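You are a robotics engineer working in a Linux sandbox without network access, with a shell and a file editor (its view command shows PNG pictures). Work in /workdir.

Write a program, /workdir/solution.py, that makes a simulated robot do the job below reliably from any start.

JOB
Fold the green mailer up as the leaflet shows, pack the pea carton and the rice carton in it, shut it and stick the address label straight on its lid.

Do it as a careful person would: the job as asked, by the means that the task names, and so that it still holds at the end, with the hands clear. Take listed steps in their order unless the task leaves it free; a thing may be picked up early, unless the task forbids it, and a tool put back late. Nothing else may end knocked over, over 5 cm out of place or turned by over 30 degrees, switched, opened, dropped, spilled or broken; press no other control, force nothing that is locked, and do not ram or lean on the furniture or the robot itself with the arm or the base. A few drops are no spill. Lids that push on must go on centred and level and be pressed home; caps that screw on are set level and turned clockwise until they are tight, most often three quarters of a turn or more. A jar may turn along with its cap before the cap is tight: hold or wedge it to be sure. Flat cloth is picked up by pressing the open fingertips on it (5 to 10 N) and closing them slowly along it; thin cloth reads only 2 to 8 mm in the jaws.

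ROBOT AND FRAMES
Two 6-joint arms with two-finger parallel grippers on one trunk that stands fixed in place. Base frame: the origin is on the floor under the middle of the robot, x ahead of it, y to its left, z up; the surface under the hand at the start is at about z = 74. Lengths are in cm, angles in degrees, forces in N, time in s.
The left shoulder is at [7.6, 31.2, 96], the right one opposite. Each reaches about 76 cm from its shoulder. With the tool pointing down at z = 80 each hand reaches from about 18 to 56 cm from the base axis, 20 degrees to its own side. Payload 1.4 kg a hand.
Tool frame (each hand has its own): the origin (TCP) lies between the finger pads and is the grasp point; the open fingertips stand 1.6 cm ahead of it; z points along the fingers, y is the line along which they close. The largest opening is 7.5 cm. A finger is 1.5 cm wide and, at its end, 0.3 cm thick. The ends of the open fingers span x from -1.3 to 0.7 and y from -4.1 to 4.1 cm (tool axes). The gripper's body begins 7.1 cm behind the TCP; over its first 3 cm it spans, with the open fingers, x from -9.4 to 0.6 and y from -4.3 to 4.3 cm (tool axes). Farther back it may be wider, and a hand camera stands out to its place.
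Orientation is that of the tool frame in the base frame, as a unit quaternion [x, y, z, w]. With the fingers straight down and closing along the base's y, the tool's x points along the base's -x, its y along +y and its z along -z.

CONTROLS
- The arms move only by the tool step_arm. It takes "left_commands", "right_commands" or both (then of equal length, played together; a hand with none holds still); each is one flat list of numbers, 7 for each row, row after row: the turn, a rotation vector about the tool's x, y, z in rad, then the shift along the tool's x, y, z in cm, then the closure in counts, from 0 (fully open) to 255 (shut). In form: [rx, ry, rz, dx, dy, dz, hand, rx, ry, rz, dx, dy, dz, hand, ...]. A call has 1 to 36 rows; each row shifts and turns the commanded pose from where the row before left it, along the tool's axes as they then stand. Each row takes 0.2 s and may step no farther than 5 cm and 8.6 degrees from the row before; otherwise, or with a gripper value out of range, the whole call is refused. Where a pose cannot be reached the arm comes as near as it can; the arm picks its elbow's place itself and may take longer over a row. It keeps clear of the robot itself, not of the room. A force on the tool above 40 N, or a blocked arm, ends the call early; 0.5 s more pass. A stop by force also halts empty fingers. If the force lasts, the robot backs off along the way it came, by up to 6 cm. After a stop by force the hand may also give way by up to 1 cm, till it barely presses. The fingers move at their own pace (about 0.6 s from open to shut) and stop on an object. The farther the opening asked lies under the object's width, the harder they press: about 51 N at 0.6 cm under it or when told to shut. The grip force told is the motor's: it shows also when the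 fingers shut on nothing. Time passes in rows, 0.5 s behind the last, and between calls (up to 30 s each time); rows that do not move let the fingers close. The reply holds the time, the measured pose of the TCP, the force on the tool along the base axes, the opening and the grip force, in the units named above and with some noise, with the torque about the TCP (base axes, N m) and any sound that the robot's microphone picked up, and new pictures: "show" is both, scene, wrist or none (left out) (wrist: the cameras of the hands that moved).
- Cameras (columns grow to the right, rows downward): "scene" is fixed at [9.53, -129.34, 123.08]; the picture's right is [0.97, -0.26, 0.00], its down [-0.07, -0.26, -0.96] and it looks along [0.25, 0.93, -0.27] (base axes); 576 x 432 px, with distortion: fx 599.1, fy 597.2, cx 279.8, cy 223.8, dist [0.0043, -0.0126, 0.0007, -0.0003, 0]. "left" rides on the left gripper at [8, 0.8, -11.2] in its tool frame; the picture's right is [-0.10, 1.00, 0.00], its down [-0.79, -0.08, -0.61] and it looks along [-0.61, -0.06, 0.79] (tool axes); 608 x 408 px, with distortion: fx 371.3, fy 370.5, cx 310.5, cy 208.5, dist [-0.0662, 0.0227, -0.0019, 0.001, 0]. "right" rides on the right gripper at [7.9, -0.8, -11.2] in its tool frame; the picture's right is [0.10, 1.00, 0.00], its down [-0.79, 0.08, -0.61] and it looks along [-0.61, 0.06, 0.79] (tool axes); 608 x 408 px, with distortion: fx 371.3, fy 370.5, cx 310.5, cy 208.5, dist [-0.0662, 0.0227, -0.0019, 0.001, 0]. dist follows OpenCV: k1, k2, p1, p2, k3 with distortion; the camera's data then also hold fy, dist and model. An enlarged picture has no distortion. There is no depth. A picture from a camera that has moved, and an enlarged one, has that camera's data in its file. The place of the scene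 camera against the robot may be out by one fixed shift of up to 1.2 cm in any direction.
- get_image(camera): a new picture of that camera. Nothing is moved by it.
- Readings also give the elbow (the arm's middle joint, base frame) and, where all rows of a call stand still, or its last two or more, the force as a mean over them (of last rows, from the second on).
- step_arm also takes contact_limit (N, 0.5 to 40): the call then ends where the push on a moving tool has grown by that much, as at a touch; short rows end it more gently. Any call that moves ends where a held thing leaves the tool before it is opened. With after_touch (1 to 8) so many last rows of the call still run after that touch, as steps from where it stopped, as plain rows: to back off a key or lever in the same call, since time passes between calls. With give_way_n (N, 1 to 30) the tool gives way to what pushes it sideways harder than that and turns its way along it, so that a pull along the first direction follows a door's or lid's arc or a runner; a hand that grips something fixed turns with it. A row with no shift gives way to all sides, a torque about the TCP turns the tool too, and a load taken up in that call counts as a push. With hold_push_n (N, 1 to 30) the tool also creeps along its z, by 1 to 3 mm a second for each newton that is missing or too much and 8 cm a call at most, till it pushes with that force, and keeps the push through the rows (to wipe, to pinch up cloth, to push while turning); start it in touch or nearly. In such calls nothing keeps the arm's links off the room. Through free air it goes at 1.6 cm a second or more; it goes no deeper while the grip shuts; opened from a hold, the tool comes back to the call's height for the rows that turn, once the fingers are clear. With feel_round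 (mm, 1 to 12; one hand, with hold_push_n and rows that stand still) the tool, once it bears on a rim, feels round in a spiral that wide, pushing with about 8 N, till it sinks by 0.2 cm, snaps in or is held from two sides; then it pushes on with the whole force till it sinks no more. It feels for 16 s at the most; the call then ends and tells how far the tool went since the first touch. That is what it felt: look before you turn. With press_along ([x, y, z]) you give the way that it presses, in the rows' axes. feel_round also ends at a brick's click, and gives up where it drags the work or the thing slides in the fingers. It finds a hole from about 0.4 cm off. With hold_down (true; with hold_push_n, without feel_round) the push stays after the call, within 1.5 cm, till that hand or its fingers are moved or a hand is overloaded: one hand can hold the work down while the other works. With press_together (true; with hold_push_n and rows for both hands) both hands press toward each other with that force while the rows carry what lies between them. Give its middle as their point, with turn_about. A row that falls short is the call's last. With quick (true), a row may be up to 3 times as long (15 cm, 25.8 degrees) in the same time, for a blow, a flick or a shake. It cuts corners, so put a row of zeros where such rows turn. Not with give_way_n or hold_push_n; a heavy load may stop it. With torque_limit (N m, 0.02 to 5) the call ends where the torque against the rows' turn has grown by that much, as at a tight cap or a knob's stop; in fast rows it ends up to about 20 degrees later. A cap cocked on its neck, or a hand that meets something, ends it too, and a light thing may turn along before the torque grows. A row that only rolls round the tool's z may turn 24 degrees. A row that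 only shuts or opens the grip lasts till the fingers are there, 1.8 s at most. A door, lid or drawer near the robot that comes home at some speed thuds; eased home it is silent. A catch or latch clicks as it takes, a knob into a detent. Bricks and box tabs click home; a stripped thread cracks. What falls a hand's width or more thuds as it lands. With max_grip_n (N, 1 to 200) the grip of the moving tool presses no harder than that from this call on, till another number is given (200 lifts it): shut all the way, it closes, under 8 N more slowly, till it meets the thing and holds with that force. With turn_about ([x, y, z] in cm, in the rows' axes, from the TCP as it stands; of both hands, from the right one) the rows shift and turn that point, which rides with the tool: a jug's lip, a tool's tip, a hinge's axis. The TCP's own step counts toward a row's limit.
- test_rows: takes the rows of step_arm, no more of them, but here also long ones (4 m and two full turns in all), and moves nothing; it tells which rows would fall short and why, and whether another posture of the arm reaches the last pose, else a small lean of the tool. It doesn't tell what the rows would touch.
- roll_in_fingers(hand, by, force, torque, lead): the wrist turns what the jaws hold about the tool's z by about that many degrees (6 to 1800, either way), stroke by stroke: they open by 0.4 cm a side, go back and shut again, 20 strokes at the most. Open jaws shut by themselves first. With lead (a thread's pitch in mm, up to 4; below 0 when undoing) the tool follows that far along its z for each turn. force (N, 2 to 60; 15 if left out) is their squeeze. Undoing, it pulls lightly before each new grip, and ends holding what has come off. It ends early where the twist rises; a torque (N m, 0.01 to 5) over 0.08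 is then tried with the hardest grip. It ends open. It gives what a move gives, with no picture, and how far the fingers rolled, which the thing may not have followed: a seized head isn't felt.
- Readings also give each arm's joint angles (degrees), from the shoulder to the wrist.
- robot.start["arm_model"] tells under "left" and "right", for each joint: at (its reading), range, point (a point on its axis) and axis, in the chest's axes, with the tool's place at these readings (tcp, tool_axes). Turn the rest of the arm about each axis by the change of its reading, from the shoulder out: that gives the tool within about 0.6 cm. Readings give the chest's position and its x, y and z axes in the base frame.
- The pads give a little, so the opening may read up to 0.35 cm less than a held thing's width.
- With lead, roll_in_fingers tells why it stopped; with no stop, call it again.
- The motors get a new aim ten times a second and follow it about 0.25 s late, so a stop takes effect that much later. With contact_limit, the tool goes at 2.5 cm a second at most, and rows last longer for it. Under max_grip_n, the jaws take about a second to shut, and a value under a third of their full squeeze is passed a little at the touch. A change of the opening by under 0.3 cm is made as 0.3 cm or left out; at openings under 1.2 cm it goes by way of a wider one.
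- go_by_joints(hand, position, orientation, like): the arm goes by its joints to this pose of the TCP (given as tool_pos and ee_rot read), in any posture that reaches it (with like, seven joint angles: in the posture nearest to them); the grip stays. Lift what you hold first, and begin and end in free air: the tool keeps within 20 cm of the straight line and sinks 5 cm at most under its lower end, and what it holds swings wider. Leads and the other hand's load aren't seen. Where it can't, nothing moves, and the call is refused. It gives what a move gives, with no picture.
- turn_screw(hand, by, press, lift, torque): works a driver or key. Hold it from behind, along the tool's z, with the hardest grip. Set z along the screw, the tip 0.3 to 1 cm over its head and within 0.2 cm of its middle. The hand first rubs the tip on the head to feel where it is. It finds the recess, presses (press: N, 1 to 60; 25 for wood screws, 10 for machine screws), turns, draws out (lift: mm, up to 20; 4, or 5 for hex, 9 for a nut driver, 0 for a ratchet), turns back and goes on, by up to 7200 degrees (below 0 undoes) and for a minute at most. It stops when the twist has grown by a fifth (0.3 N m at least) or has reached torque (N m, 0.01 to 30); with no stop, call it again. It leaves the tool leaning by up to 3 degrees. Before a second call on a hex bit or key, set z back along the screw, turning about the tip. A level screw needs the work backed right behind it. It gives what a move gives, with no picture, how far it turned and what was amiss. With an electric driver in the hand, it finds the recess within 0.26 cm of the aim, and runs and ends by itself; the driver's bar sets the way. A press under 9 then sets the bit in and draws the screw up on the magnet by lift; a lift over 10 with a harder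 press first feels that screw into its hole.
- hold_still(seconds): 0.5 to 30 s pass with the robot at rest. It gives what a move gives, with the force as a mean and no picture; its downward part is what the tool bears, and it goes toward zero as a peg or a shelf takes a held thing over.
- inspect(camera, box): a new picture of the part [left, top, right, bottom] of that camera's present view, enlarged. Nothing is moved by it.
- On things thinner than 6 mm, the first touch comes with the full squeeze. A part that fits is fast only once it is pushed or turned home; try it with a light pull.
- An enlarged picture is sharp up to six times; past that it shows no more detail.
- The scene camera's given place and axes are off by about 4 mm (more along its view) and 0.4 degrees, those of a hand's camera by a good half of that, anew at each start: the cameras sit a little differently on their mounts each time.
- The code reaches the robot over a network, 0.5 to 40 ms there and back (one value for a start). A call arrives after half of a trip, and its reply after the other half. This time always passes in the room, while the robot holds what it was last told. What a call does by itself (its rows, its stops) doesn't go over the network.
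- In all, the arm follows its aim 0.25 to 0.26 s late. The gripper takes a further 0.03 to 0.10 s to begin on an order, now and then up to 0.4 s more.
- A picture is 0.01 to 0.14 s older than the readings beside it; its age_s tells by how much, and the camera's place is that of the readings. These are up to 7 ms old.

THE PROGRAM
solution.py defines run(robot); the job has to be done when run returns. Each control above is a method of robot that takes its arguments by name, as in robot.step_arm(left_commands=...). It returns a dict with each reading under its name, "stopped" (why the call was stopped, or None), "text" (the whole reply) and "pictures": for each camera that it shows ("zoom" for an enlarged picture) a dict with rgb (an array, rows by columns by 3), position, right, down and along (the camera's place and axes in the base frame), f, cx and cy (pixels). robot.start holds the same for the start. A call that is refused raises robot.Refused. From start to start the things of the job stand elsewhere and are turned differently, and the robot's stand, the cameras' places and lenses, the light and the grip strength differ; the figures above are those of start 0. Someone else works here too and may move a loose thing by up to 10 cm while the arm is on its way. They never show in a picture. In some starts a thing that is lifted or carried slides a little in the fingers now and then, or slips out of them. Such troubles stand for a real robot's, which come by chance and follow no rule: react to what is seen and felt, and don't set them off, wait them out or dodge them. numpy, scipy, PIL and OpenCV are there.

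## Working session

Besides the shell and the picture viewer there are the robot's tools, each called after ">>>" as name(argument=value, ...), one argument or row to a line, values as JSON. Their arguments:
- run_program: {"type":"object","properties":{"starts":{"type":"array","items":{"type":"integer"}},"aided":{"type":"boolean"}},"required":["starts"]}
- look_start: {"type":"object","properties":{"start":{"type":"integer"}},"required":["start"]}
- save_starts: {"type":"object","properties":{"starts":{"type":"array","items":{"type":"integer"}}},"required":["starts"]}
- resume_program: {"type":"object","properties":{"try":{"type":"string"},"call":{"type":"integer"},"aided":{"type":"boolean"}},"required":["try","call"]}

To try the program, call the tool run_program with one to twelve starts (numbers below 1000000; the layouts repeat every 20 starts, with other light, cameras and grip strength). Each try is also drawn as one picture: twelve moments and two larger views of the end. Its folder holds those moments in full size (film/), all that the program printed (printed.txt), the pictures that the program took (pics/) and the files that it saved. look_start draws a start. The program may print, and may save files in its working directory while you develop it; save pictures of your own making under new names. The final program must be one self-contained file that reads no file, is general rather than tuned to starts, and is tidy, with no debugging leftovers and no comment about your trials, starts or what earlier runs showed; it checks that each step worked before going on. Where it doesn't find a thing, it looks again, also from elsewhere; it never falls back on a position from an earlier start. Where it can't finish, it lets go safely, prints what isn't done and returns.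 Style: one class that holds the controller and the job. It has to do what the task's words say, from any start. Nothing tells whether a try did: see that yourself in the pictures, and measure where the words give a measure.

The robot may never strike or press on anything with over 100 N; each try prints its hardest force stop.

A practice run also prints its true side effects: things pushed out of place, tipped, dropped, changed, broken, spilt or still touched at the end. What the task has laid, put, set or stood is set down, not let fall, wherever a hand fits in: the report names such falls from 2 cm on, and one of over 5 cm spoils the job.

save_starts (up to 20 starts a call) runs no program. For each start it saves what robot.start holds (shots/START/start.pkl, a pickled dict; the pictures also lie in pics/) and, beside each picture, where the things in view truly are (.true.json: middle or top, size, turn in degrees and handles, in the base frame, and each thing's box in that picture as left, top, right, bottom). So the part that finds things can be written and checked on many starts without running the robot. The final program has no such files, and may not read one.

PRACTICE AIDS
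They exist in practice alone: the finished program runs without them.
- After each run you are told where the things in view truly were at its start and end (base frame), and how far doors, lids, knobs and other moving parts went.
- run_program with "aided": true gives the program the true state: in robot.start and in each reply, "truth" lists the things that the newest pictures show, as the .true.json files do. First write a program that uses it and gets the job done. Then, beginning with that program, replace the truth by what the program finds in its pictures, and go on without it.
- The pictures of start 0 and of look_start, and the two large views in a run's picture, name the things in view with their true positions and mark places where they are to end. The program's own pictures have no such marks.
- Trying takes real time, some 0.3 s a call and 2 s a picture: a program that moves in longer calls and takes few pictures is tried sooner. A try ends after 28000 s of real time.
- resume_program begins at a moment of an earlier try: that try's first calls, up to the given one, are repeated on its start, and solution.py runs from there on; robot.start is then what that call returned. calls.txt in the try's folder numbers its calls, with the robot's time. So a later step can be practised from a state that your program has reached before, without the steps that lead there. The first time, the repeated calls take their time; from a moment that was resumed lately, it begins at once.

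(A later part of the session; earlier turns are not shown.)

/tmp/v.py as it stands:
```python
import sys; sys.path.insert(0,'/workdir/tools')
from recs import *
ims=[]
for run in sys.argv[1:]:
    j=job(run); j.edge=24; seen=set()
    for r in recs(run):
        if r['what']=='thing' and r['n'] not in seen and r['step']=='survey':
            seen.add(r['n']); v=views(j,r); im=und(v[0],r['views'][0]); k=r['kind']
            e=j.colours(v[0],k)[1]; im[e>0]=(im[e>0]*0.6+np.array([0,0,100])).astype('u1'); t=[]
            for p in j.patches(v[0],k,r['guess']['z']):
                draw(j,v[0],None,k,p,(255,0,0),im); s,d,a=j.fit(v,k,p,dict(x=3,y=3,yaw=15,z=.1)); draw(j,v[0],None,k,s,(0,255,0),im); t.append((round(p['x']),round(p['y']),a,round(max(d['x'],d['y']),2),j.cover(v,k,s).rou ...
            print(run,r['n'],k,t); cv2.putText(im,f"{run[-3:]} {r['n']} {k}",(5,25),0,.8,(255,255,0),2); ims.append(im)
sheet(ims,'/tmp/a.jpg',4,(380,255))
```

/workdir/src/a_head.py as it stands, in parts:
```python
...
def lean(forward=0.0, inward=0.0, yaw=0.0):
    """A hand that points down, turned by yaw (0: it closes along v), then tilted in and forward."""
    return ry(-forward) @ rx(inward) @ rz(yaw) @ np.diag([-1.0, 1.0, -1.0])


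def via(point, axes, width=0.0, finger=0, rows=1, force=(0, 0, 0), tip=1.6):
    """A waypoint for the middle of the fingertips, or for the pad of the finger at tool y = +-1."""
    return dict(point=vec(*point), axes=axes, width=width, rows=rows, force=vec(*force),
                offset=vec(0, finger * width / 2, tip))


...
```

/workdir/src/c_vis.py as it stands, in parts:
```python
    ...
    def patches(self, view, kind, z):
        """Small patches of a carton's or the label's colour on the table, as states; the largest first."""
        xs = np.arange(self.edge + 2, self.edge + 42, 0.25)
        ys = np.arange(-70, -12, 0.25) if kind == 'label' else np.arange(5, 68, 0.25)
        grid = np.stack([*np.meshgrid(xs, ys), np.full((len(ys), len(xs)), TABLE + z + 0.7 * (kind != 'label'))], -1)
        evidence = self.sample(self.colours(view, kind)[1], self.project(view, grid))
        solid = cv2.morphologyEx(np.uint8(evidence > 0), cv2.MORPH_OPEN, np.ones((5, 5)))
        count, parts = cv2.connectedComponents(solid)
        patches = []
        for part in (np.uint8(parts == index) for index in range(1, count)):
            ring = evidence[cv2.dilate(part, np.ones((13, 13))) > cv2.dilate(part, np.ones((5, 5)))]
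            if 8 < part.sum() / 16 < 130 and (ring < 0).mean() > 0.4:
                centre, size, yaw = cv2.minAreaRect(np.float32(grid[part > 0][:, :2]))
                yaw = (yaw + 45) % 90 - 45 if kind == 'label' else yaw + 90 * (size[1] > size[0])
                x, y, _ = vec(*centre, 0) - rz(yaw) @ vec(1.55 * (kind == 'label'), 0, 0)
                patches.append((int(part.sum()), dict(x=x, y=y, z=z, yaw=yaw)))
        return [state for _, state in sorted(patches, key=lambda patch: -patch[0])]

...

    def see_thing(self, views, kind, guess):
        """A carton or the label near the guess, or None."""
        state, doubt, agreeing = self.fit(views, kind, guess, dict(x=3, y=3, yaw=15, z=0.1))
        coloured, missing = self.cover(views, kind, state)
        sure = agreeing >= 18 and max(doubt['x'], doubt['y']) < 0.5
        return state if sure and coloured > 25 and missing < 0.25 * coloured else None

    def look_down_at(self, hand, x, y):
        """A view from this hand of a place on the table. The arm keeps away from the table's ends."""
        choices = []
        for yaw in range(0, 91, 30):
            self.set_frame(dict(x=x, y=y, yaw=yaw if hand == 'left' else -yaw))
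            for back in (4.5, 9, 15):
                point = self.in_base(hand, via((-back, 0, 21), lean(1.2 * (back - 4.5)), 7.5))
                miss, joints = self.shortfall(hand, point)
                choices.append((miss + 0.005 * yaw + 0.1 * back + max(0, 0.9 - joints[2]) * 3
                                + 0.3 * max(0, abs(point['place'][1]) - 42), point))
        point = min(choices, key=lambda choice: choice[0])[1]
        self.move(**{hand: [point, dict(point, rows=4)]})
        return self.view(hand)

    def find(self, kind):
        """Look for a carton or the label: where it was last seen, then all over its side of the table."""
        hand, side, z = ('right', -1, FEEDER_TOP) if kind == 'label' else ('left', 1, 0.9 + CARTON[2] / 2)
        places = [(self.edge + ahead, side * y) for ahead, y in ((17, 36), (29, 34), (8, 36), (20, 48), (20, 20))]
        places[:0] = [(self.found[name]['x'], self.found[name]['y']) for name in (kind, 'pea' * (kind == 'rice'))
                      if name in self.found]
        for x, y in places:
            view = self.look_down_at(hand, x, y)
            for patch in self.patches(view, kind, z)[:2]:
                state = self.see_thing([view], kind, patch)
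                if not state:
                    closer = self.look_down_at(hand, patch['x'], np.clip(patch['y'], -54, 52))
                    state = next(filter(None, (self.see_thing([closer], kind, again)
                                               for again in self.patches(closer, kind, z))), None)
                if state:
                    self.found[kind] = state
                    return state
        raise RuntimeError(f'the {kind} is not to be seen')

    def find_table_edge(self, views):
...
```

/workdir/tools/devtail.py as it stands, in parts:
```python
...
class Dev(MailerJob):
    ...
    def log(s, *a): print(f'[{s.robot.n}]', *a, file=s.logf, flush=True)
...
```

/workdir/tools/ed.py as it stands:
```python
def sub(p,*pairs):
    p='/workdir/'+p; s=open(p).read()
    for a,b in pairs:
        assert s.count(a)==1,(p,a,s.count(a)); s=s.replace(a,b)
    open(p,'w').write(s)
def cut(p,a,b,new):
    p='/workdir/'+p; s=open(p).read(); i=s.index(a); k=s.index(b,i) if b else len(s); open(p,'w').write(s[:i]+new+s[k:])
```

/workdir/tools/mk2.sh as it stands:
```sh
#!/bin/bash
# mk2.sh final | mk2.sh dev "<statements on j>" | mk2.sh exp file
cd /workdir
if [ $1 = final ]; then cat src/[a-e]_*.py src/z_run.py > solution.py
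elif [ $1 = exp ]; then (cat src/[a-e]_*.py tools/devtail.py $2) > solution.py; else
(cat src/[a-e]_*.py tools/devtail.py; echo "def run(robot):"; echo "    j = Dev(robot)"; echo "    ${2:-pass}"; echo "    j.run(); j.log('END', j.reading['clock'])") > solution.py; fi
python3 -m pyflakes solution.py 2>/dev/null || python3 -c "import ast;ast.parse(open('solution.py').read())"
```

View /tmp/a.jpg

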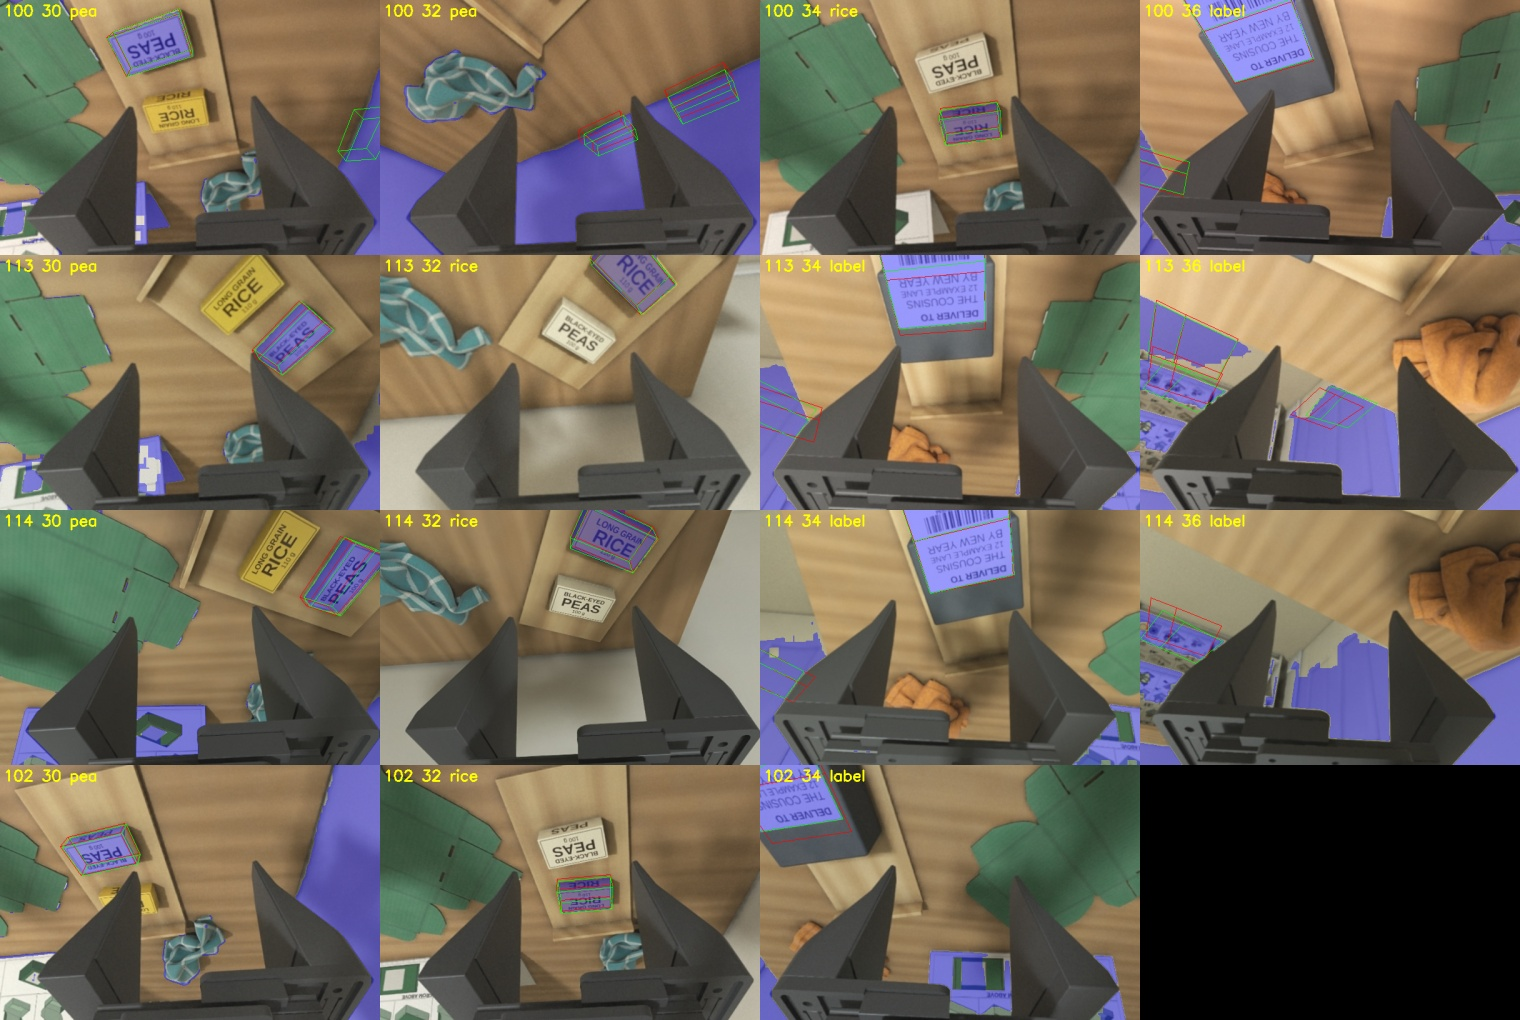

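```bash
cd /workdir/tools; cat > /tmp/e5.py <<'E'
import sys; sys.path.insert(0,'/workdir/tools')
from ed import *
cut('src/c_vis.py',"        for x, y in places:\n","        raise RuntimeError(f'the {kind}",'''        for x, y in places:
            for _ in range(2):
                view = self.look_down_at(hand, x, y, z)
                patches = self.patches(view, kind, z)
                for patch in patches:
                    state = self.see_thing([view], kind, patch, 28)
                    if state:
                        self.found[kind] = state
                        return state
                if not patches:
                    break
                x, y = patches[0]['x'], np.clip(patches[0]['y'], -56, 52)
''')
sub('src/c_vis.py',
("def see_thing(self, views, kind, guess):\n        \"\"\"A carton or the label near the guess, or None.\"\"\"","def see_thing(self, views, kind, guess, least=18):\n        \"\"\"A carton or the label near the guess, if at least so many points of its rim show; else None.\"\"\""),
("agreeing >= 18 and","agreeing >= least and"),
("def look_down_at(self, hand, x, y):","def look_down_at(self, hand, x, y, z):"),
("via((-back, 0, 21), lean(1.2","via((-back, 0, 19.5 + z), lean(1.2"),
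("            if 8 < part.sum() / 16 < 130 and","            if 8 < part.sum() / 16 < 130 and part.sum() == part[1:-1, 1:-1].sum() and"),
("((17, 36), (29, 34), (8, 36), (20, 48), (20, 20))","((15, 38), (27, 34), (7, 36), (18, 50), (20, 20))"),
)
E
python3 /tmp/e5.py; python3 /tmp/v.py 071_start100 071_start113 071_start114 071_start102 | sed 's/np.int64//g;s/np.float64//g'; cd ..; tools/mk2.sh dev "j.TRIES=2"
```

```text
071_start100 30 pea [(38, 31, (78), (0.23), array([66.,  3.]))]
071_start100 32 pea []
071_start100 34 rice [(49, 32, (87), (0.25), array([55.,  3.]))]
071_start100 36 label [(35, -45, (35), (0.24), array([100.,   0.]))]
071_start113 30 pea [(46, 50, (78), (0.27), array([72.,  3.]))]
071_start113 32 rice [(39, 43, (67), (0.26), array([56.,  1.]))]
071_start113 34 label [(35, -39, (35), (0.23), array([84.,  0.]))]
071_start113 36 label [(38, -61, (16), (0.31), array([85., 17.]))]
071_start114 30 pea [(40, 57, (54), (0.29), array([91.,  7.]))]
071_start114 32 rice [(35, 47, (72), (0.26), array([70.,  1.]))]
071_start114 34 label [(30, -36, (37), (0.23), array([93.,  0.]))]
071_start114 36 label []
071_start102 30 pea [(51, 21, (67), (0.26), array([65.,  8.]))]
071_start102 32 rice [(62, 22, (79), (0.27), array([53.,  4.]))]
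071_start102 34 label [(47, -54, (22), (0.28), array([80.,  1.]))]
```

>>> run_program(
  starts=[100,114,102],
  aided=true,
)

```text
start 100: the program ran to its end; ended at 468 s after 228 calls; force stops 1, the hardest at 40 N; side effects: none; picture: runs/072_start100/film.png
truly, at the start (base frame, cm): green mailer middle [42.0, -0.3, 74.1], turned -75.0 degrees; pea carton middle [38.1, 30.7, 76.3], turned -78.0 degrees; green mailer inside top [42.4, -0.2, 74.3], turned -75.0 degrees; rice carton middle [49.0, 32.3, 76.3], turned -85.0 degrees; address label middle [36.8, -44.4, 82.4], turned -67.0 degrees; green mailer right front ear middle [36.9, -14.8, 74.1], turned to -0.0 degrees (shut 90.0, open 0.0); green mailer front wall middle [33.5, -2.6, 74.1], turned to 0.0 degrees (shut 90.0, open 0.0); green mailer left front ear middle [30.3, 9.7, 74.1], turned to -0.0 degrees (shut 90.0, open 0.0); green mailer left inner wall middle [37.0, 18.0, 74.1], turned to 0.0 degrees (shut 90.0, open 0.0); green mailer left wall top middle [37.8, 15.2, 74.1], turned to 0.0 degrees (shut 90.0, open 0.0); green mailer left outer wall middle [38.6, 12.3, 74.1], turned to 0.0 degrees (shut 90.0, open 0.0); green mailer right outer wall middle [45.4, -12.8, 74.1], turned to 0.0 degrees (shut 90.0, open 0.0); green mailer right wall top middle [46.2, -15.7, 74.1], turned to 0.0 degrees (shut 90.0, open 0.0); green mailer right inner wall middle [46.9, -18.5, 74.1], turned to 0.0 degrees (shut 90.0, open 0.0); green mailer left back ear middle [47.0, 14.3, 74.1], turned to 0.0 degrees (shut 90.0, open 0.0); parcel goods board middle [43.6, 31.5, 75.9], turned -81.0 degrees
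truly, at the end (base frame, cm): green mailer middle [41.4, -3.1, 74.1], turned -91.0 degrees; pea carton middle [38.1, 30.7, 76.3], turned -78.0 degrees; green mailer inside top [41.8, -3.1, 74.3], turned -91.0 degrees; rice carton middle [49.0, 32.3, 76.3], turned -85.0 degrees; address label middle [36.8, -44.4, 82.4], turned -67.0 degrees; green mailer left lid wing middle [47.6, 7.9, 85.6], turned to 9.3 degrees (shut 90.0, open 0.0); green mailer right lid wing middle [47.7, -14.3, 85.6], turned to 0.5 degrees (shut 90.0, open 0.0); green mailer right wall top middle [41.3, -13.2, 79.5], turned to 83.0 degrees (shut 90.0, open 0.0); green mailer left wall top middle [41.5, 6.9, 79.5], turned to 82.4 degrees (shut 90.0, open 0.0); green mailer right outer wall middle [41.3, -13.5, 76.8], turned to 89.5 degrees (shut 90.0, open 0.0); green mailer right front ear middle [37.9, -13.1, 76.7], turned to 89.5 degrees (shut 90.0, open 0.0); green mailer left front ear middle [38.1, 6.9, 76.7], turned to 89.5 degrees (shut 90.0, open 0.0); green mailer left outer wall middle [41.5, 7.2, 76.8], turned to 89.5 degrees (shut 90.0, open 0.0); green mailer right inner wall middle [41.3, -12.8, 76.9], turned to 96.2 degrees (shut 90.0, open 0.0); green mailer left inner wall middle [41.5, 6.5, 76.9], turned to 96.7 degrees (shut 90.0, open 0.0); green mailer right back ear middle [44.8, -13.2, 76.7], turned to 89.5 degrees (shut 90.0, open 0.0)
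truly, parts that move: green mailer right front ear turns from 90 (shut) to 0 (open) degrees: -0 at the start, -69.7 to 151.7 on the way, 89.5 at the end; green mailer front wall turns from 90 (shut) to 0 (open) degrees: 0 at the start, 0 to 158.1 on the way, 89.7 at the end; green mailer left front ear turns from 90 (shut) to 0 (open) degrees: -0 at the start, -69.7 to 151.1 on the way, 89.5 at the end; green mailer left inner wall turns from 90 (shut) to 0 (open) degrees: 0 at the start, 0 to 109.8 on the way, 96.7 at the end; green mailer left wall top turns from 90 (shut) to 0 (open) degrees: 0 at the start, -0.3 to 99.3 on the way, 82.4 at the end; green mailer left outer wall turns from 90 (shut) to 0 (open) degrees: 0 at the start, 0 to 90.4 on the way, 89.5 at the end; green mailer right outer wall turns from 90 (shut) to 0 (open) degrees: 0 at the start, 0 to 90.5 on the way, 89.5 at the end; green mailer right wall top turns from 90 (shut) to 0 (open) degrees: 0 at the start, -0.2 to 98.8 on the way, 83 at the end
FAILED pack p 0 211
FAILED pack p 1 226
Not finished: the pea carton is not packed (the step failed each time); the steps after that are not done.

start 114: the program ran to its end; ended at 480 s after 214 calls; force stops 0; side effects: none; picture: runs/072_start114/film.png
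truly, at the start (base frame, cm): green mailer middle [36.1, 15.1, 74.1], turned -122.0 degrees; pea carton middle [40.0, 56.7, 76.3], turned 157.0 degrees; green mailer inside top [36.4, 14.9, 74.3], turned -122.0 degrees; rice carton middle [35.1, 46.8, 76.3], turned 150.0 degrees; address label middle [31.7, -35.3, 82.4], turned -71.0 degrees; label feeder middle [35.2, -34.1, 78.6], turned -71.0 degrees; parcel label board middle [39.8, -32.5, 75.9], turned -71.0 degrees; green mailer left front ear middle [35.4, 30.5, 74.1], turned to -0.0 degrees (shut 90.0, open 0.0); green mailer front wall middle [28.6, 19.8, 74.1], turned to 0.0 degrees (shut 90.0, open 0.0); green mailer left outer wall middle [42.9, 26.2, 74.1], turned to 0.0 degrees (shut 90.0, open 0.0); green mailer left wall top middle [44.5, 28.7, 74.1], turned to 0.0 degrees (shut 90.0, open 0.0); green mailer left inner wall middle [46.1, 31.2, 74.1], turned to 0.0 degrees (shut 90.0, open 0.0); green mailer right front ear middle [22.0, 9.0, 74.1], turned to -0.0 degrees (shut 90.0, open 0.0); parcel goods board middle [37.5, 51.7, 75.9], turned 154.0 degrees; green mailer left back ear middle [50.1, 21.3, 74.1], turned to 0.0 degrees (shut 90.0, open 0.0); green mailer right outer wall middle [29.2, 4.1, 74.1], turned to 0.0 degrees (shut 90.0, open 0.0)
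truly, at the end (base frame, cm): green mailer middle [40.7, 4.5, 74.1], turned -78.0 degrees; pea carton middle [40.0, 56.7, 76.3], turned 157.0 degrees; green mailer inside top [41.1, 4.6, 74.3], turned -78.0 degrees; rice carton middle [35.1, 46.8, 76.3], turned 150.0 degrees; address label middle [31.7, -35.3, 82.4], turned -71.0 degrees; green mailer left lid wing middle [44.7, 16.7, 85.6], turned to 2.5 degrees (shut 90.0, open 0.0); green mailer right lid wing middle [49.2, -5.1, 85.6], turned to 1.0 degrees (shut 90.0, open 0.0); green mailer right inner wall middle [42.9, -6.4, 79.9], turned to 69.0 degrees (shut 90.0, open 0.0); green mailer right wall top middle [43.4, -8.8, 78.7], turned to 38.6 degrees (shut 90.0, open 0.0); green mailer right front ear middle [39.4, -6.0, 76.6], turned to 88.3 degrees (shut 90.0, open 0.0); green mailer right outer wall middle [43.1, -7.2, 76.2], turned to 51.8 degrees (shut 90.0, open 0.0); green mailer left front ear middle [35.4, 13.7, 76.6], turned to 89.0 degrees (shut 90.0, open 0.0); green mailer left inner wall middle [36.9, 23.1, 74.2], turned to 0.1 degrees (shut 90.0, open 0.0); green mailer left back ear middle [42.1, 15.1, 76.8], turned to 88.1 degrees (shut 90.0, open 0.0); green mailer left wall top middle [37.5, 20.2, 74.2], turned to -0.1 degrees (shut 90.0, open 0.0); green mailer tuck flap middle [47.1, 5.8, 93.7], turned to -0.0 degrees (shut 90.0, open 0.0)
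truly, parts that move: green mailer left front ear turns from 90 (shut) to 0 (open) degrees: -0 at the start, -72.1 to 150.5 on the way, 89 at the end; green mailer front wall turns from 90 (shut) to 0 (open) degrees: 0 at the start, 0 to 158.8 on the way, 91.5 at the end; green mailer left outer wall turns from 90 (shut) to 0 (open) degrees: 0 at the start, 0 to 0.7 on the way, 0.2 at the end; green mailer left wall top turns from 90 (shut) to 0 (open) degrees: 0 at the start, -0.2 to 0 on the way, -0.1 at the end; green mailer left inner wall turns from 90 (shut) to 0 (open) degrees: 0 at the start, 0 to 0.3 on the way, 0.1 at the end; green mailer right front ear turns from 90 (shut) to 0 (open) degrees: -0 at the start, -72.1 to 149 on the way, 88.3 at the end; green mailer left back ear turns from 90 (shut) to 0 (open) degrees: 0 at the start, -31 to 149.2 on the way, 88.1 at the end; green mailer right outer wall turns from 90 (shut) to 0 (open) degrees: 0 at the start, 0 to 90.3 on the way, 51.8 at the end
FAILED fold_front 0 92
FAILED fold_side r 0 197
FAILED fold_side r 1 212
Not finished: the right side is not locked (the step failed each time); the steps after that are not done.

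start 102: the program ran to its end; ended at 168 s after 117 calls; force stops 1, the hardest at 40 N; side effects: goods board was pushed out of place; parcel is still touched; goods board is still touched; picture: runs/072_start102/film.png
truly, at the start (base frame, cm): green mailer middle [48.4, -8.8, 74.1], turned -129.0 degrees; pea carton middle [51.5, 21.0, 76.3], turned -82.0 degrees; green mailer inside top [48.7, -9.1, 74.3], turned -129.0 degrees; rice carton middle [62.4, 22.0, 76.3], turned -89.0 degrees; address label middle [46.7, -54.3, 82.4], turned -76.0 degrees; green mailer right front ear middle [33.6, -13.2, 74.1], turned to -0.0 degrees (shut 90.0, open 0.0); green mailer right wall top middle [38.2, -21.2, 74.1], turned to 0.0 degrees (shut 90.0, open 0.0); green mailer right inner wall middle [36.4, -23.5, 74.1], turned to 0.0 degrees (shut 90.0, open 0.0); green mailer right outer wall middle [40.1, -18.9, 74.1], turned to 0.0 degrees (shut 90.0, open 0.0); green mailer front wall middle [41.6, -3.3, 74.1], turned to 0.0 degrees (shut 90.0, open 0.0); green mailer right back ear middle [47.0, -24.2, 74.1], turned to 0.0 degrees (shut 90.0, open 0.0); green mailer back wall middle [55.2, -14.4, 74.1], turned to -0.0 degrees (shut 90.0, open 0.0); green mailer right lid wing middle [55.0, -28.6, 74.1], turned to 0.0 degrees (shut 90.0, open 0.0); green mailer left front ear middle [49.7, 6.5, 74.1], turned to -0.0 degrees (shut 90.0, open 0.0); green mailer left outer wall middle [56.6, 1.2, 74.1], turned to 0.0 degrees (shut 90.0, open 0.0); green mailer lid middle [61.9, -19.9, 74.1], turned to 0.0 degrees (shut 90.0, open 0.0)
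truly, at the end (base frame, cm): green mailer middle [45.5, -10.8, 74.1], turned -98.0 degrees; pea carton middle [45.3, 24.9, 76.3], turned -94.0 degrees; green mailer inside top [45.9, -10.9, 74.3], turned -98.0 degrees; rice carton middle [57.4, 22.9, 76.3], turned -91.0 degrees; address label middle [46.7, -54.3, 82.4], turned -76.0 degrees; green mailer right outer wall middle [43.8, -23.7, 74.2], turned to 0.0 degrees (shut 90.0, open 0.0); green mailer back wall middle [53.8, -11.9, 75.7], turned to 35.2 degrees (shut 90.0, open 0.0); green mailer right back ear middle [52.0, -24.5, 75.6], turned to 0.2 degrees (shut 90.0, open 0.0); green mailer left inner wall middle [48.1, 7.9, 74.2], turned to 0.2 degrees (shut 90.0, open 0.0); green mailer left back ear middle [55.4, 0.7, 75.6], turned to 0.1 degrees (shut 90.0, open 0.0); green mailer right wall top middle [43.4, -26.7, 74.2], turned to -0.1 degrees (shut 90.0, open 0.0); green mailer front wall middle [39.7, -10.1, 76.8], turned to 94.9 degrees (shut 90.0, open 0.0); green mailer left wall top middle [47.7, 5.0, 74.2], turned to -0.2 degrees (shut 90.0, open 0.0); green mailer right front ear middle [36.3, -21.7, 76.8], turned to -41.2 degrees (shut 90.0, open 0.0); green mailer left outer wall middle [47.3, 2.0, 74.2], turned to 0.0 degrees (shut 90.0, open 0.0); green mailer right inner wall middle [43.0, -29.6, 74.2], turned to 0.1 degrees (shut 90.0, open 0.0)
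truly, parts that move: green mailer right front ear turns from 90 (shut) to 0 (open) degrees: -0 at the start, -73.6 to 0.1 on the way, -41.2 at the end; green mailer right wall top turns from 90 (shut) to 0 (open) degrees: 0 at the start, -0.2 to 0 on the way, -0.1 at the end; green mailer right inner wall turns from 90 (shut) to 0 (open) degrees: 0 at the start, 0 to 0.2 on the way, 0.1 at the end; green mailer right outer wall turns from 90 (shut) to 0 (open) degrees: 0 at the start, 0 to 0.3 on the way, 0 at the end; green mailer front wall turns from 90 (shut) to 0 (open) degrees: 0 at the start, 0 to 159.3 on the way, 94.9 at the end; green mailer right back ear turns from 90 (shut) to 0 (open) degrees: 0 at the start, 0 to 0.2 on the way, 0.2 at the end; green mailer back wall turns from 90 (shut) to 0 (open) degrees: -0 at the start, -0 to 75 on the way, 35.2 at the end; green mailer right lid wing turns from 90 (shut) to 0 (open) degrees: 0 at the start, 0 to 0.6 on the way, 0.5 at the end
FAILED place_blank 0 57
Not finished: the back wall does not stand (stopped in row 1 (left hand): the arm was blocked (hand on something outside); the commanded pose is now the measured one); the steps after that are not done.
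```

```bash
cd /workdir; cat > tools/lg.sh <<'E'
#!/bin/bash
# lg.sh run from to : log lines of calls from..to
awk -v a=$2 -v b=$3 '{n=substr($1,2)+0} n>=a && n<=b' /workdir/runs/$1/log.txt | sed 's/  */ /g; s/\[ /[/g; s/\. / /g; s/\.\]/]/g; s/ w0.00//g; s/(the readings.*//' | cut -c1-${4:-210}
E
chmod +x tools/lg.sh; tools/lg.sh 072_start100 74 230 | grep -v "park.both\|\.press"
```

```text
[74] fold_front L[-6.4 -3.7 4.4] d[0.1 -0.2 -0 ] F[-5 0 1] a1 R[2.7 -4.6 0.5] d[-0.3 -0.1 0.2] F[0 -1 14] a1
[75] flatten L[-5.1 -3.9 4.6] d[0.5 -0.4 -0 ] F[-7 -2 1] a1
[76] flatten L[-3.9 -3.9 4.2] d[0.4 -0.4 0 ] F[-7 -3 4] a1
[77] flatten L[-3.2 -3.9 3.4] d[0 -0.4 -0.1] F[-5 -1 4] a1
[78] flatten L[-3 -3.8 3 ] d[-0.4 -0.3 0.3] F[-8 -3 13] a1
[79] flatten L[-2.8 -3.8 2.8] d[-0.4 -0.3 0.5] F[-8 -5 13] a1
[80] flatten L[-2.7 -3.8 2.7] d[-0.4 -0.3 0.5] F[-8 -4 12] a1
[81] flatten L[-2.6 -3.9 2.5] d[-0.3 -0.4 0.3] F[-5 -2 15] a1
[82] flatten L[-2.6 -3.9 2.5] d[-0.3 -0.4 0.3] F[-6 -2 15] a1
[83] flatten L[-2.5 -3.9 2.4] d[-0.2 -0.4 0.2] F[-6 -2 14] a1
[84] flatten L[-2.4 -3.9 2.1] d[-0.2 -0.4 -0 ] F[-3 0 13] a1
[86] fold_front L[-8 -3.4 10.1] d[0.3 0.1 0.1] F[2 1 -2] a0
[87] fold_front R[2.9 -4.4 12.8] d[0.1 0.1 0.1] F[-1 0 -2] a1
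[91] LOOK True err -0.03 -0.06 -0.2 fw=95 bw=35 lfe=-38 rfe=-38 b=0 || true lfe=-39 rfe=-39 | 40.8 -1.8 -2
[91] DONE fold_front lfe=-39 rfe=-39 | 40.8 -1.8 -2
[91] STEP 3 fold_back 0 t 139.0 real 165
[92] fold_back L[16.4 -16.3 8.6] d[0.3 -0 0.8] F[-3 -1 1] w7.47 a1 R[-0.5 -8 14.1] d[-0 -0 0.1] F[1 -1 1] a0
[95] fold_back R[2.4 -4.9 1.9] d[-0 0.1 -0.1] F[-4 -1 0] a0
[98] fold_back L[15.1 -10.3 8.7] d[0 -0.1 -0.2] F[5 0 -1] w0.22 a1
[99] fold_back L[6.8 -10.9 12.1] d[0.3 -0.3 -0.6] F[3 1 7] w0.22 a0
[100] fold_back L[6.8 -11 12.1] d[0.3 -0.1 -0 ] F[5 2 10] w0.22 a1
[101] fold_back R[-3.4 -28.2 18.2] d[0.1 -0.2 0.2] F[-2 1 -3] a1
[102] fold_back L[-2.8 -10.9 8 ] d[0.3 -0 0.4] F[0 0 4] w0.22 a2
[103] fold_back R[2.9 -4.9 4.2] d[0.1 0.1 0 ] F[1 0 2] a0
[104] flatten L[-3.3 -10.8 7.6] d[0.2 0 0.4] F[0 -1 3] w0.22 a2 R[3.2 -5 3.1] d[0.4 -0 0.1] F[2 0 6] a1
[105] flatten L[-4 -10.9 6.5] d[0.4 -0 0.7] F[0 -4 7] w0.22 a2 R[3.3 -5 2.8] d[0.8 0 0.3] F[3 0 5] a2
[106] flatten L[-4.4 -10.9 6 ] d[0.3 -0 0.7] F[-2 -2 4] w0.22 a2 R[3.2 -5 2.5] d[0.8 0 0.2] F[3 0 7] a2
[107] flatten L[-4.4 -10.9 5.9] d[0.3 -0 0.7] F[-1 -2 5] w0.22 a2 R[3.1 -5 2.4] d[0.8 -0 0.1] F[4 0 9] a2
[108] flatten L[-4.4 -10.9 5.9] d[0.2 -0 0.6] F[-1 -2 6] w0.22 a2 R[3.1 -5.1 2.3] d[0.8 -0.1 0 ] F[3 0 9] a2
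[109] flatten L[-4.5 -10.9 5.9] d[0.2 -0 0.6] F[-1 -3 4] w0.22 a2 R[3 -5.1 2.2] d[0.7 -0.1 -0.1] F[3 -1 11] a2
[110] flatten L[-4.5 -10.9 5.8] d[0.1 -0 0.5] F[-1 -3 5] w0.22 a1 R[3 -5.1 2.2] d[0.7 -0.1 -0.1] F[3 0 10] a2
[111] flatten L[-4.5 -10.9 5.8] d[0.1 -0 0.5] F[0 -2 4] w0.22 a1 R[3 -5.1 2.2] d[0.6 -0.1 -0.1] F[2 -2 10] a2
[113] fold_back L[-3 -10.9 7.8] d[0.2 0 0.1] F[-2 0 1] w0.22 a1 R[-1.9 -26.1 18 ] d[0.1 -0.1 0 ] F[5 -1 1] a0
[114] fold_back L[5.7 -19.1 12.1] d[-0 -0.2 0 ] F[-6 4 2] w6.01 a0
[118] LOOK True err -0.03 -0.09 -0.1 bw=90 fw=94 lbe=-21 rbe=-20 lG=2 b=0 || true lfe=-39 lG=3 rbe=-20 rfe=-39 | 41.0 -1.9 -3
[118] DONE fold_back lfe=-39 lG=3 rbe=-20 rfe=-39 | 41.0 -1.9 -3
[118] STEP 4 fold_ears r 0 t 200.9 real 250
[119] hold_base L[-0.4 -8 14.1] d[0.1 0 0.1] F[-5 -2 0] a0 R[6 -24.1 12.3] d[0 -0.1 0.3] F[-9 4 0] a0
[122] fold_ears R[4 -6.5 1.9] d[0.6 0 0.3] F[-1 -2 1] a1
[125] fold_ears R[-3.5 -6.6 1.6] d[-0.1 -0.1 -0 ] F[-3 -2 2] a1
[127] fold_ears R[0.3 -13.3 10.1] d[0.5 -0.1 0.1] F[-1 0 -2] a1
[128] fold_ears L[-0.7 -4.1 12.8] d[0.1 0.4 0.2] F[-1 0 -2] a0 R[0.6 -13.4 12.9] d[0.2 -0 0.2] F[-2 1 -2] a0
[132] LOOK True err 0.04 -0.07 -0.6 rfe=83 rbe=89 bw=84 fw=89 b=0 || true lfe=-39 rbe=86 rfe=90 | 41.1 -1.9 -2
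[132] DONE fold_ears r lfe=-39 rbe=86 rfe=90 | 41.1 -1.9 -2
[132] STEP 5 fold_ears l 0 t 251.5 real 310
[133] hold_base L[6 -24 12.1] d[0 -0 0.1] F[-7 3 0] a0 R[-0.3 -8.1 14.2] d[0.2 -0.1 0.2] F[-4 -2 -1] a0
[136] fold_ears L[3.8 -6.5 2 ] d[0.4 0.1 0.4] F[-3 -2 3] a1
[139] fold_ears L[-3.6 -6.5 1.7] d[-0.3 0 0.1] F[-3 -1 2] a1
[141] fold_ears L[-0 -13.2 10 ] d[0.1 0.1 -0 ] F[0 1 -3] a0
[142] fold_ears L[0.1 -13.2 12.7] d[0.1 -0 -0 ] F[0 0 -2] a0 R[-0.6 -4.4 12.7] d[0 0.1 0.1] F[0 0 -4] a0
[146] LOOK True err 0.05 -0.14 -0.0 lfe=83 lbe=87 bw=83 fw=92 b=0 || true lbe=87 lfe=90 rbe=86 rfe=90 | 41.2 -1.9 -3
[146] DONE fold_ears l lbe=87 lfe=90 rbe=86 rfe=90 | 41.2 -1.9 -3
[146] STEP 6 fold_side r 0 t 302.6 real 370
[147] hold_base L[-0.3 -8 14.2] d[0.2 -0 0.2] F[-6 -3 0] a0 R[-0.6 -23.1 15.1] d[0.4 -0.1 0.1] F[-1 1 1] w4.90 a1
[150] raise_side R[-1.2 -20.9 0.1] d[-0.2 0.6 0.1] F[-3 -6 0] w4.96 a2
[151] raise_side R[-1.2 -19.9 3.9] d[-0.2 0.5 0.2] F[4 -6 0] w4.96 a1
[152] raise_side R[-1.2 -19.2 1.3] d[-0.2 -0.2 -0 ] F[0 0 0] w4.90 a0
[153] raise_side R[-1.3 -17 2.7] d[-0.3 0.2 0.1] F[2 0 -2] w0.22 a1
[154] raise_side R[-1.4 -10.5 8.1] d[-0.4 -0.4 -0.4] F[-3 -6 -2] w0.22 a1
[156] raise_side R[-0.8 -15 12.7] d[0.2 -0.1 0.1] F[0 3 -3] w4.03 a0
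[159] square_walls R[-0.1 -22.1 15 ] d[-0.1 -0.1 -0 ] F[2 0 -2] w5.05 a0
[160] roll_side R[-0.8 -10.1 1.9] d[0.2 0.5 -0.1] F[0 -6 4] w3.07 a1
[161] roll_side R[-0.6 -9.9 1.7] d[0.4 0.1 0.4] F[2 3 -1] w0.84 a1
[162] roll_side R[-0.9 -10.1 0.5] d[0.1 -0.1 0.1] F[0 1 15] w0.93 a0 heard: click, click
[163] roll_side R[-0.8 -10 9.1] d[0.2 -0 0.1] F[0 -1 -2] w2.45 a0
[164] fold_side L[-0.6 -4.3 12.7] d[-0 0.1 0.1] F[0 2 -2] a1 R[-0.7 -10.1 12.8] d[0.1 -0.1 0.2] F[0 1 -3] w2.45 a0
[168] LOOK True err -0.07 -0.22 -0.0 rw=88 rt=86 ri=96 b=0 || true lbe=87 lfe=89 rbe=86? rfe=90 rw=90 rt=83 ri=96 | 41.5 -1.9 -2
[168] DONE fold_side r lbe=87 lfe=89 rbe=86? rfe=90 rw=90 rt=83 ri=96 | 41.5 -1.9 -2
[168] STEP 7 fold_side l 0 t 370.0 real 462
[169] hold_base L[-0.7 -23 15 ] d[0.3 -0 0 ] F[-3 1 0] w4.90 a0 R[-0.4 -8 14 ] d[0.1 -0 0 ] F[-6 -3 -1] a0
[172] raise_side L[-1.3 -21.2 0.1] d[-0.3 0.3 0.1] F[-6 -8 2] w4.96 a1
[173] raise_side L[-1.3 -20.2 3.8] d[-0.3 0.3 0 ] F[3 -7 1] w4.96 a1
[174] raise_side L[-1.2 -19 1.3] d[-0.2 0 -0 ] F[-1 -1 2] w4.90 a0
[175] raise_side L[-1.2 -17.2 2.5] d[-0.2 0.1 -0.1] F[0 -1 -2] a1
[176] raise_side L[-0.8 -19.7 7.1] d[0.2 0.1 0 ] F[2 0 -3] w4.99 a0
[178] LOOK True err -0.03 0.01 -0.4 b=0 || true fw=91 bw=90 lbe=87? lfe=72 lt=7 rbe=90 rfe=90 rw=90 rt=83 ri=96 | 41.5 -2.0 -2
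[179] raise_side L[-1.2 -20.9 0.1] d[-0.2 0.6 0.1] F[-3 -7 0] w5.02 a1
[180] raise_side L[-1.3 -20 3.1] d[-0.3 0.4 -0.6] F[5 -7 -3] w4.96 a3
[182] move R[-0.8 -5.1 0.4] d[-0.3 -0.8 0.1] F[-1 -2 22] a2
[183] move L[-1 -18.7 1 ] d[-0 0.3 -0.3] F[2 -2 0] w4.99 a1
[183] raise_side L[-1 -18.7 1 ] d[-0 0.3 -0.3] F[2 -2 0] w4.99 a1
[184] raise_side L[-0.7 -16.4 3 ] d[0.3 0.9 0.3] F[3 -2 0] w0.22 a3
[185] raise_side L[-0.5 -9.9 8.7] d[0.5 0.2 0.2] F[-2 -5 0] w0.22 a2
[187] raise_side L[-0.9 -14.5 12.6] d[0.1 0.3 -0.1] F[-1 1 -3] w4.00 a1
[188] roll_side L[-1.2 -8.9 1.7] d[-0.2 1.8 -0.3] F[-4 -5 5] w3.01 a4
[189] roll_side L[-0.9 -8.7 1.7] d[0.1 1.3 0.4] F[3 7 1] w0.90 a3
[190] roll_side L[-1.3 -8.8 0.3] d[-0.3 1.2 -0.1] F[0 2 12] w1.02 a3 heard: click, click
[191] roll_side L[-0.9 -9.6 9 ] d[0.1 0.4 0 ] F[-1 1 -3] w2.54 a2
[192] fold_side L[-0.7 -9.4 12.6] d[0.2 0.2 -0.1] F[0 0 -2] w2.54 a1 R[-1 -5.1 12.4] d[-0.2 -0.1 -0.3] F[-2 -2 -2] a1
[198] LOOK True err 0.04 -0.15 0.5 lw=86 lt=69 li=97 b=0 || true fw=91? bw=90? lbe=87? lfe=90 lw=90 lt=82 li=97 lG=9 rbe=90? rfe=90 rw=90 rt=83 ri=96 | 41.4 -3.1 -1
[198] DONE fold_side l fw=91? bw=90? lbe=87? lfe=90 lw=90 lt=82 li=97 lG=9 rbe=90? rfe=90 rw=90 rt=83 ri=96 | 41.4 -3.1 -1
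[198] STEP 8 pack p 0 t 437.2 real 559
[199] pack L[-2.9 -25.9 19 ] d[0.1 0.1 -0 ] F[3 0 2] w7.50 a0 R[-3.9 -24.9 17.2] d[0.1 0.1 0.2] F[-1 2 -2] w7.47 a0
[200] look_down_at L[0.1 -4.4 22 ] d[0.1 0.1 0.2] F[0 -1 -2] w7.50 a0
[201] THING pea err [-0.04 0.06 0.03] 0.1 true [38.1, 30.7, 76.3] -78.0 0 {}
[202] pick_carton L[-1.8 -0 7 ] d[-0.3 -0 -0 ] F[0 1 2] w7.50 a0
[203] THING pea None [38.1, 30.7, 76.3]
[204] pick_carton L[-2.9 -0.1 15.2] d[0.1 -0.1 0.2] F[1 0 -3] w7.50 a0
[205] pack L[-2.9 -0.3 16.8] d[0 -0.1 0.1] F[0 -1 -2] w7.50 a0
[209] LOOK True err -0.01 -0.16 0.5 b=0 || true fw=91? bw=90? lbe=90 lfe=90 lw=90 lt=82 li=97 lG=9 rbe=90? rfe=90 rw=90 rt=83 ri=96 | 41.4 -3.1 -1
[211] FAILED pack p fw=91? bw=90? lbe=90 lfe=90 lw=90 lt=82 li=97 lG=9 rbe=90? rfe=90 rw=90 rt=83 ri=96 | 41.4 -3.1 -1
[211] STEP 8 pack p 1 t 451.1 real 575
[214] pack L[-3 -26 19] d[-0 -0 0] F[7 2 2] w7.50 a0 R[-3.9 -25 17 ] d[0.1 0 0 ] F[0 0 0] w7.47 a0
[215] look_down_at L[0 -4.5 21.7] d[0 0 -0.1] F[0 0 -1] w7.50 a0
[216] THING pea err [-0.05 0.05 0.03] 0.1 true [38.1, 30.7, 76.3] -78.0 0 {}
[217] pick_carton L[-1.5 -0.1 7.1] d[-0 -0.1 0.1] F[0 2 4] w7.50 a0
[218] THING pea None [38.1, 30.7, 76.3]
[219] pick_carton L[-3 -0 15.1] d[0 -0 0.1] F[0 0 -3] w7.50 a0
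[220] pack L[-3.1 -0.2 16.7] d[-0.1 -0.2 0.1] F[1 -1 -1] w7.50 a0
[224] LOOK True err -0.01 -0.14 0.6 b=0 || true fw=91? bw=90? lbe=90? lfe=90 lw=90 lt=82 li=97 lG=9 rbe=90 rfe=90 rw=90 rt=83 ri=96 | 41.4 -3.1 -1
[226] FAILED pack p fw=91? bw=90? lbe=90? lfe=90 lw=90 lt=82 li=97 lG=9 rbe=90 rfe=90 rw=90 rt=83 ri=96 | 41.4 -3.1 -1
[227] retreat L[-3.4 -19.4 24.7] d[-0 -0.1 0.1] F[0 0 0] w7.50 a0 R[-3.4 -19.3 24.5] d[0.1 0.1 0.1] F[-1 0 -2] w7.47 a0
[228] END 468.4
```

```bash
cd /workdir; tools/lg.sh 072_start102 100 230; ls runs/072_start102
```

```text
[101] fold_front L[-8.2 -3.1 9.8] d[0.1 0.4 -0.1] F[-1 -1 -3] a0
[102] fold_front R[2.8 -4.2 12.7] d[0.1 0.1 0 ] F[3 1 -3] a0
[103] park.both L[-2.8 -19 19 ] d[0.2 0 -0 ] F[-7 -4 -2] w7.49 a0 R[-3.1 -19 19 ] d[-0.1 -0 0 ] F[2 2 2] w7.49 a0
[106] LOOK True err 0.08 -0.17 -0.1 fw=95 bw=36 lfe=-40 rfe=-41 b=0 || true lfe=-41 rfe=-41 | 45.8 -11.0 -7
[106] DONE fold_front lfe=-41 rfe=-41 | 45.8 -11.0 -7
[106] STEP 3 fold_back 0 t 151.9 real 187
[107] fold_back L[16.6 -16 9.4] d[0.6 0.3 1.5] F[1 -2 3] w7.49 a21 R[-0.5 -7.9 13.8] d[0 0.1 -0.2] F[-1 -1 2] a0
[108] feel_height.press R[2.5 -5.1 2.2] d[0.1 -0.1 -0.1] F[0 0 1] a0
[109] feel_height.press R[2.3 -5 0.2] d[-0.1 -0 -0.1] F[-1 -1 10] a0
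[111] move R[2.5 -5 0.5] d[0 0 0] F[0 0 0] a0 stopped in row 1 (left hand): the arm was blocked (hand on something outside); the commanded pose is now the m
[111] fold_back R[2.5 -5 0.5] d[0 0 0] F[0 0 0] a0 stopped in row 1 (left hand): the arm was blocked (hand on something outside); the commanded pose is now the m
[111] RAISED stopped in row 1 (left hand): the arm was blocked (hand on something outside); the commanded pose is now the measured one
[112] SNAP raised fw=95 bw=36 lfe=-41? rfe=-41 | 45.8 -11.0 -7
[113] retreat L[11.8 -17.9 3.4] d[0 0 0] F[-155 1 36] w7.45 a0 R[2.7 -4.9 0.6] d[0 0 0] F[0 -1 0] w0.59 a0 stopped in row 1 (left hand): the arm was blocked (hand on something outside); the commanded pose is no
[114] retreat L[9.2 -18.6 4.7] d[0 0 0] F[-150 11 44] w7.29 a0 R[2.7 -4.9 0.6] d[0 0 0] F[1 1 0] w1.01 a0 stopped in row 1 (left hand): the arm was blocked (hand on something outside); the commanded pose is now
[115] park.both L[8.8 -19.3 6.2] d[0 0 0] F[-147 17 49] w7.29 a0 R[4.6 -4.7 0.6] d[0 0 0] F[0 1 0] w1.48 a0 stopped in row 1 (left hand): the arm was blocked (hand on something outside); the commanded pose is n
[116] retreat L[7.3 -19.7 6.4] d[0 0 0] F[-106 2 42] w7.29 a0 R[4.7 -4.6 0.7] d[0 0 0] F[0 0 0] w1.99 a0 stopped in row 1 (left hand): the arm was blocked (hand on something outside); the commanded pose is now 
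[117] retreat L[7.3 -19.8 6.3] d[0 0 0] F[-68 -1 30] w7.33 a0 R[4.8 -4.6 0.7] d[0 0 0] F[1 0 -1] w2.50 a0 stopped in row 1 (left hand): the arm was blocked (hand on something outside); the commanded pose is now
[117] END 167.6
calls.txt
film
film.png
log.txt
pics
printed.txt
rec.pkl
sheet0.jpg
solution.py
start.pkl
state0_0.pkl
state0_1.pkl
state1_0.pkl
state2_0.pkl
state3_0.pkl
```

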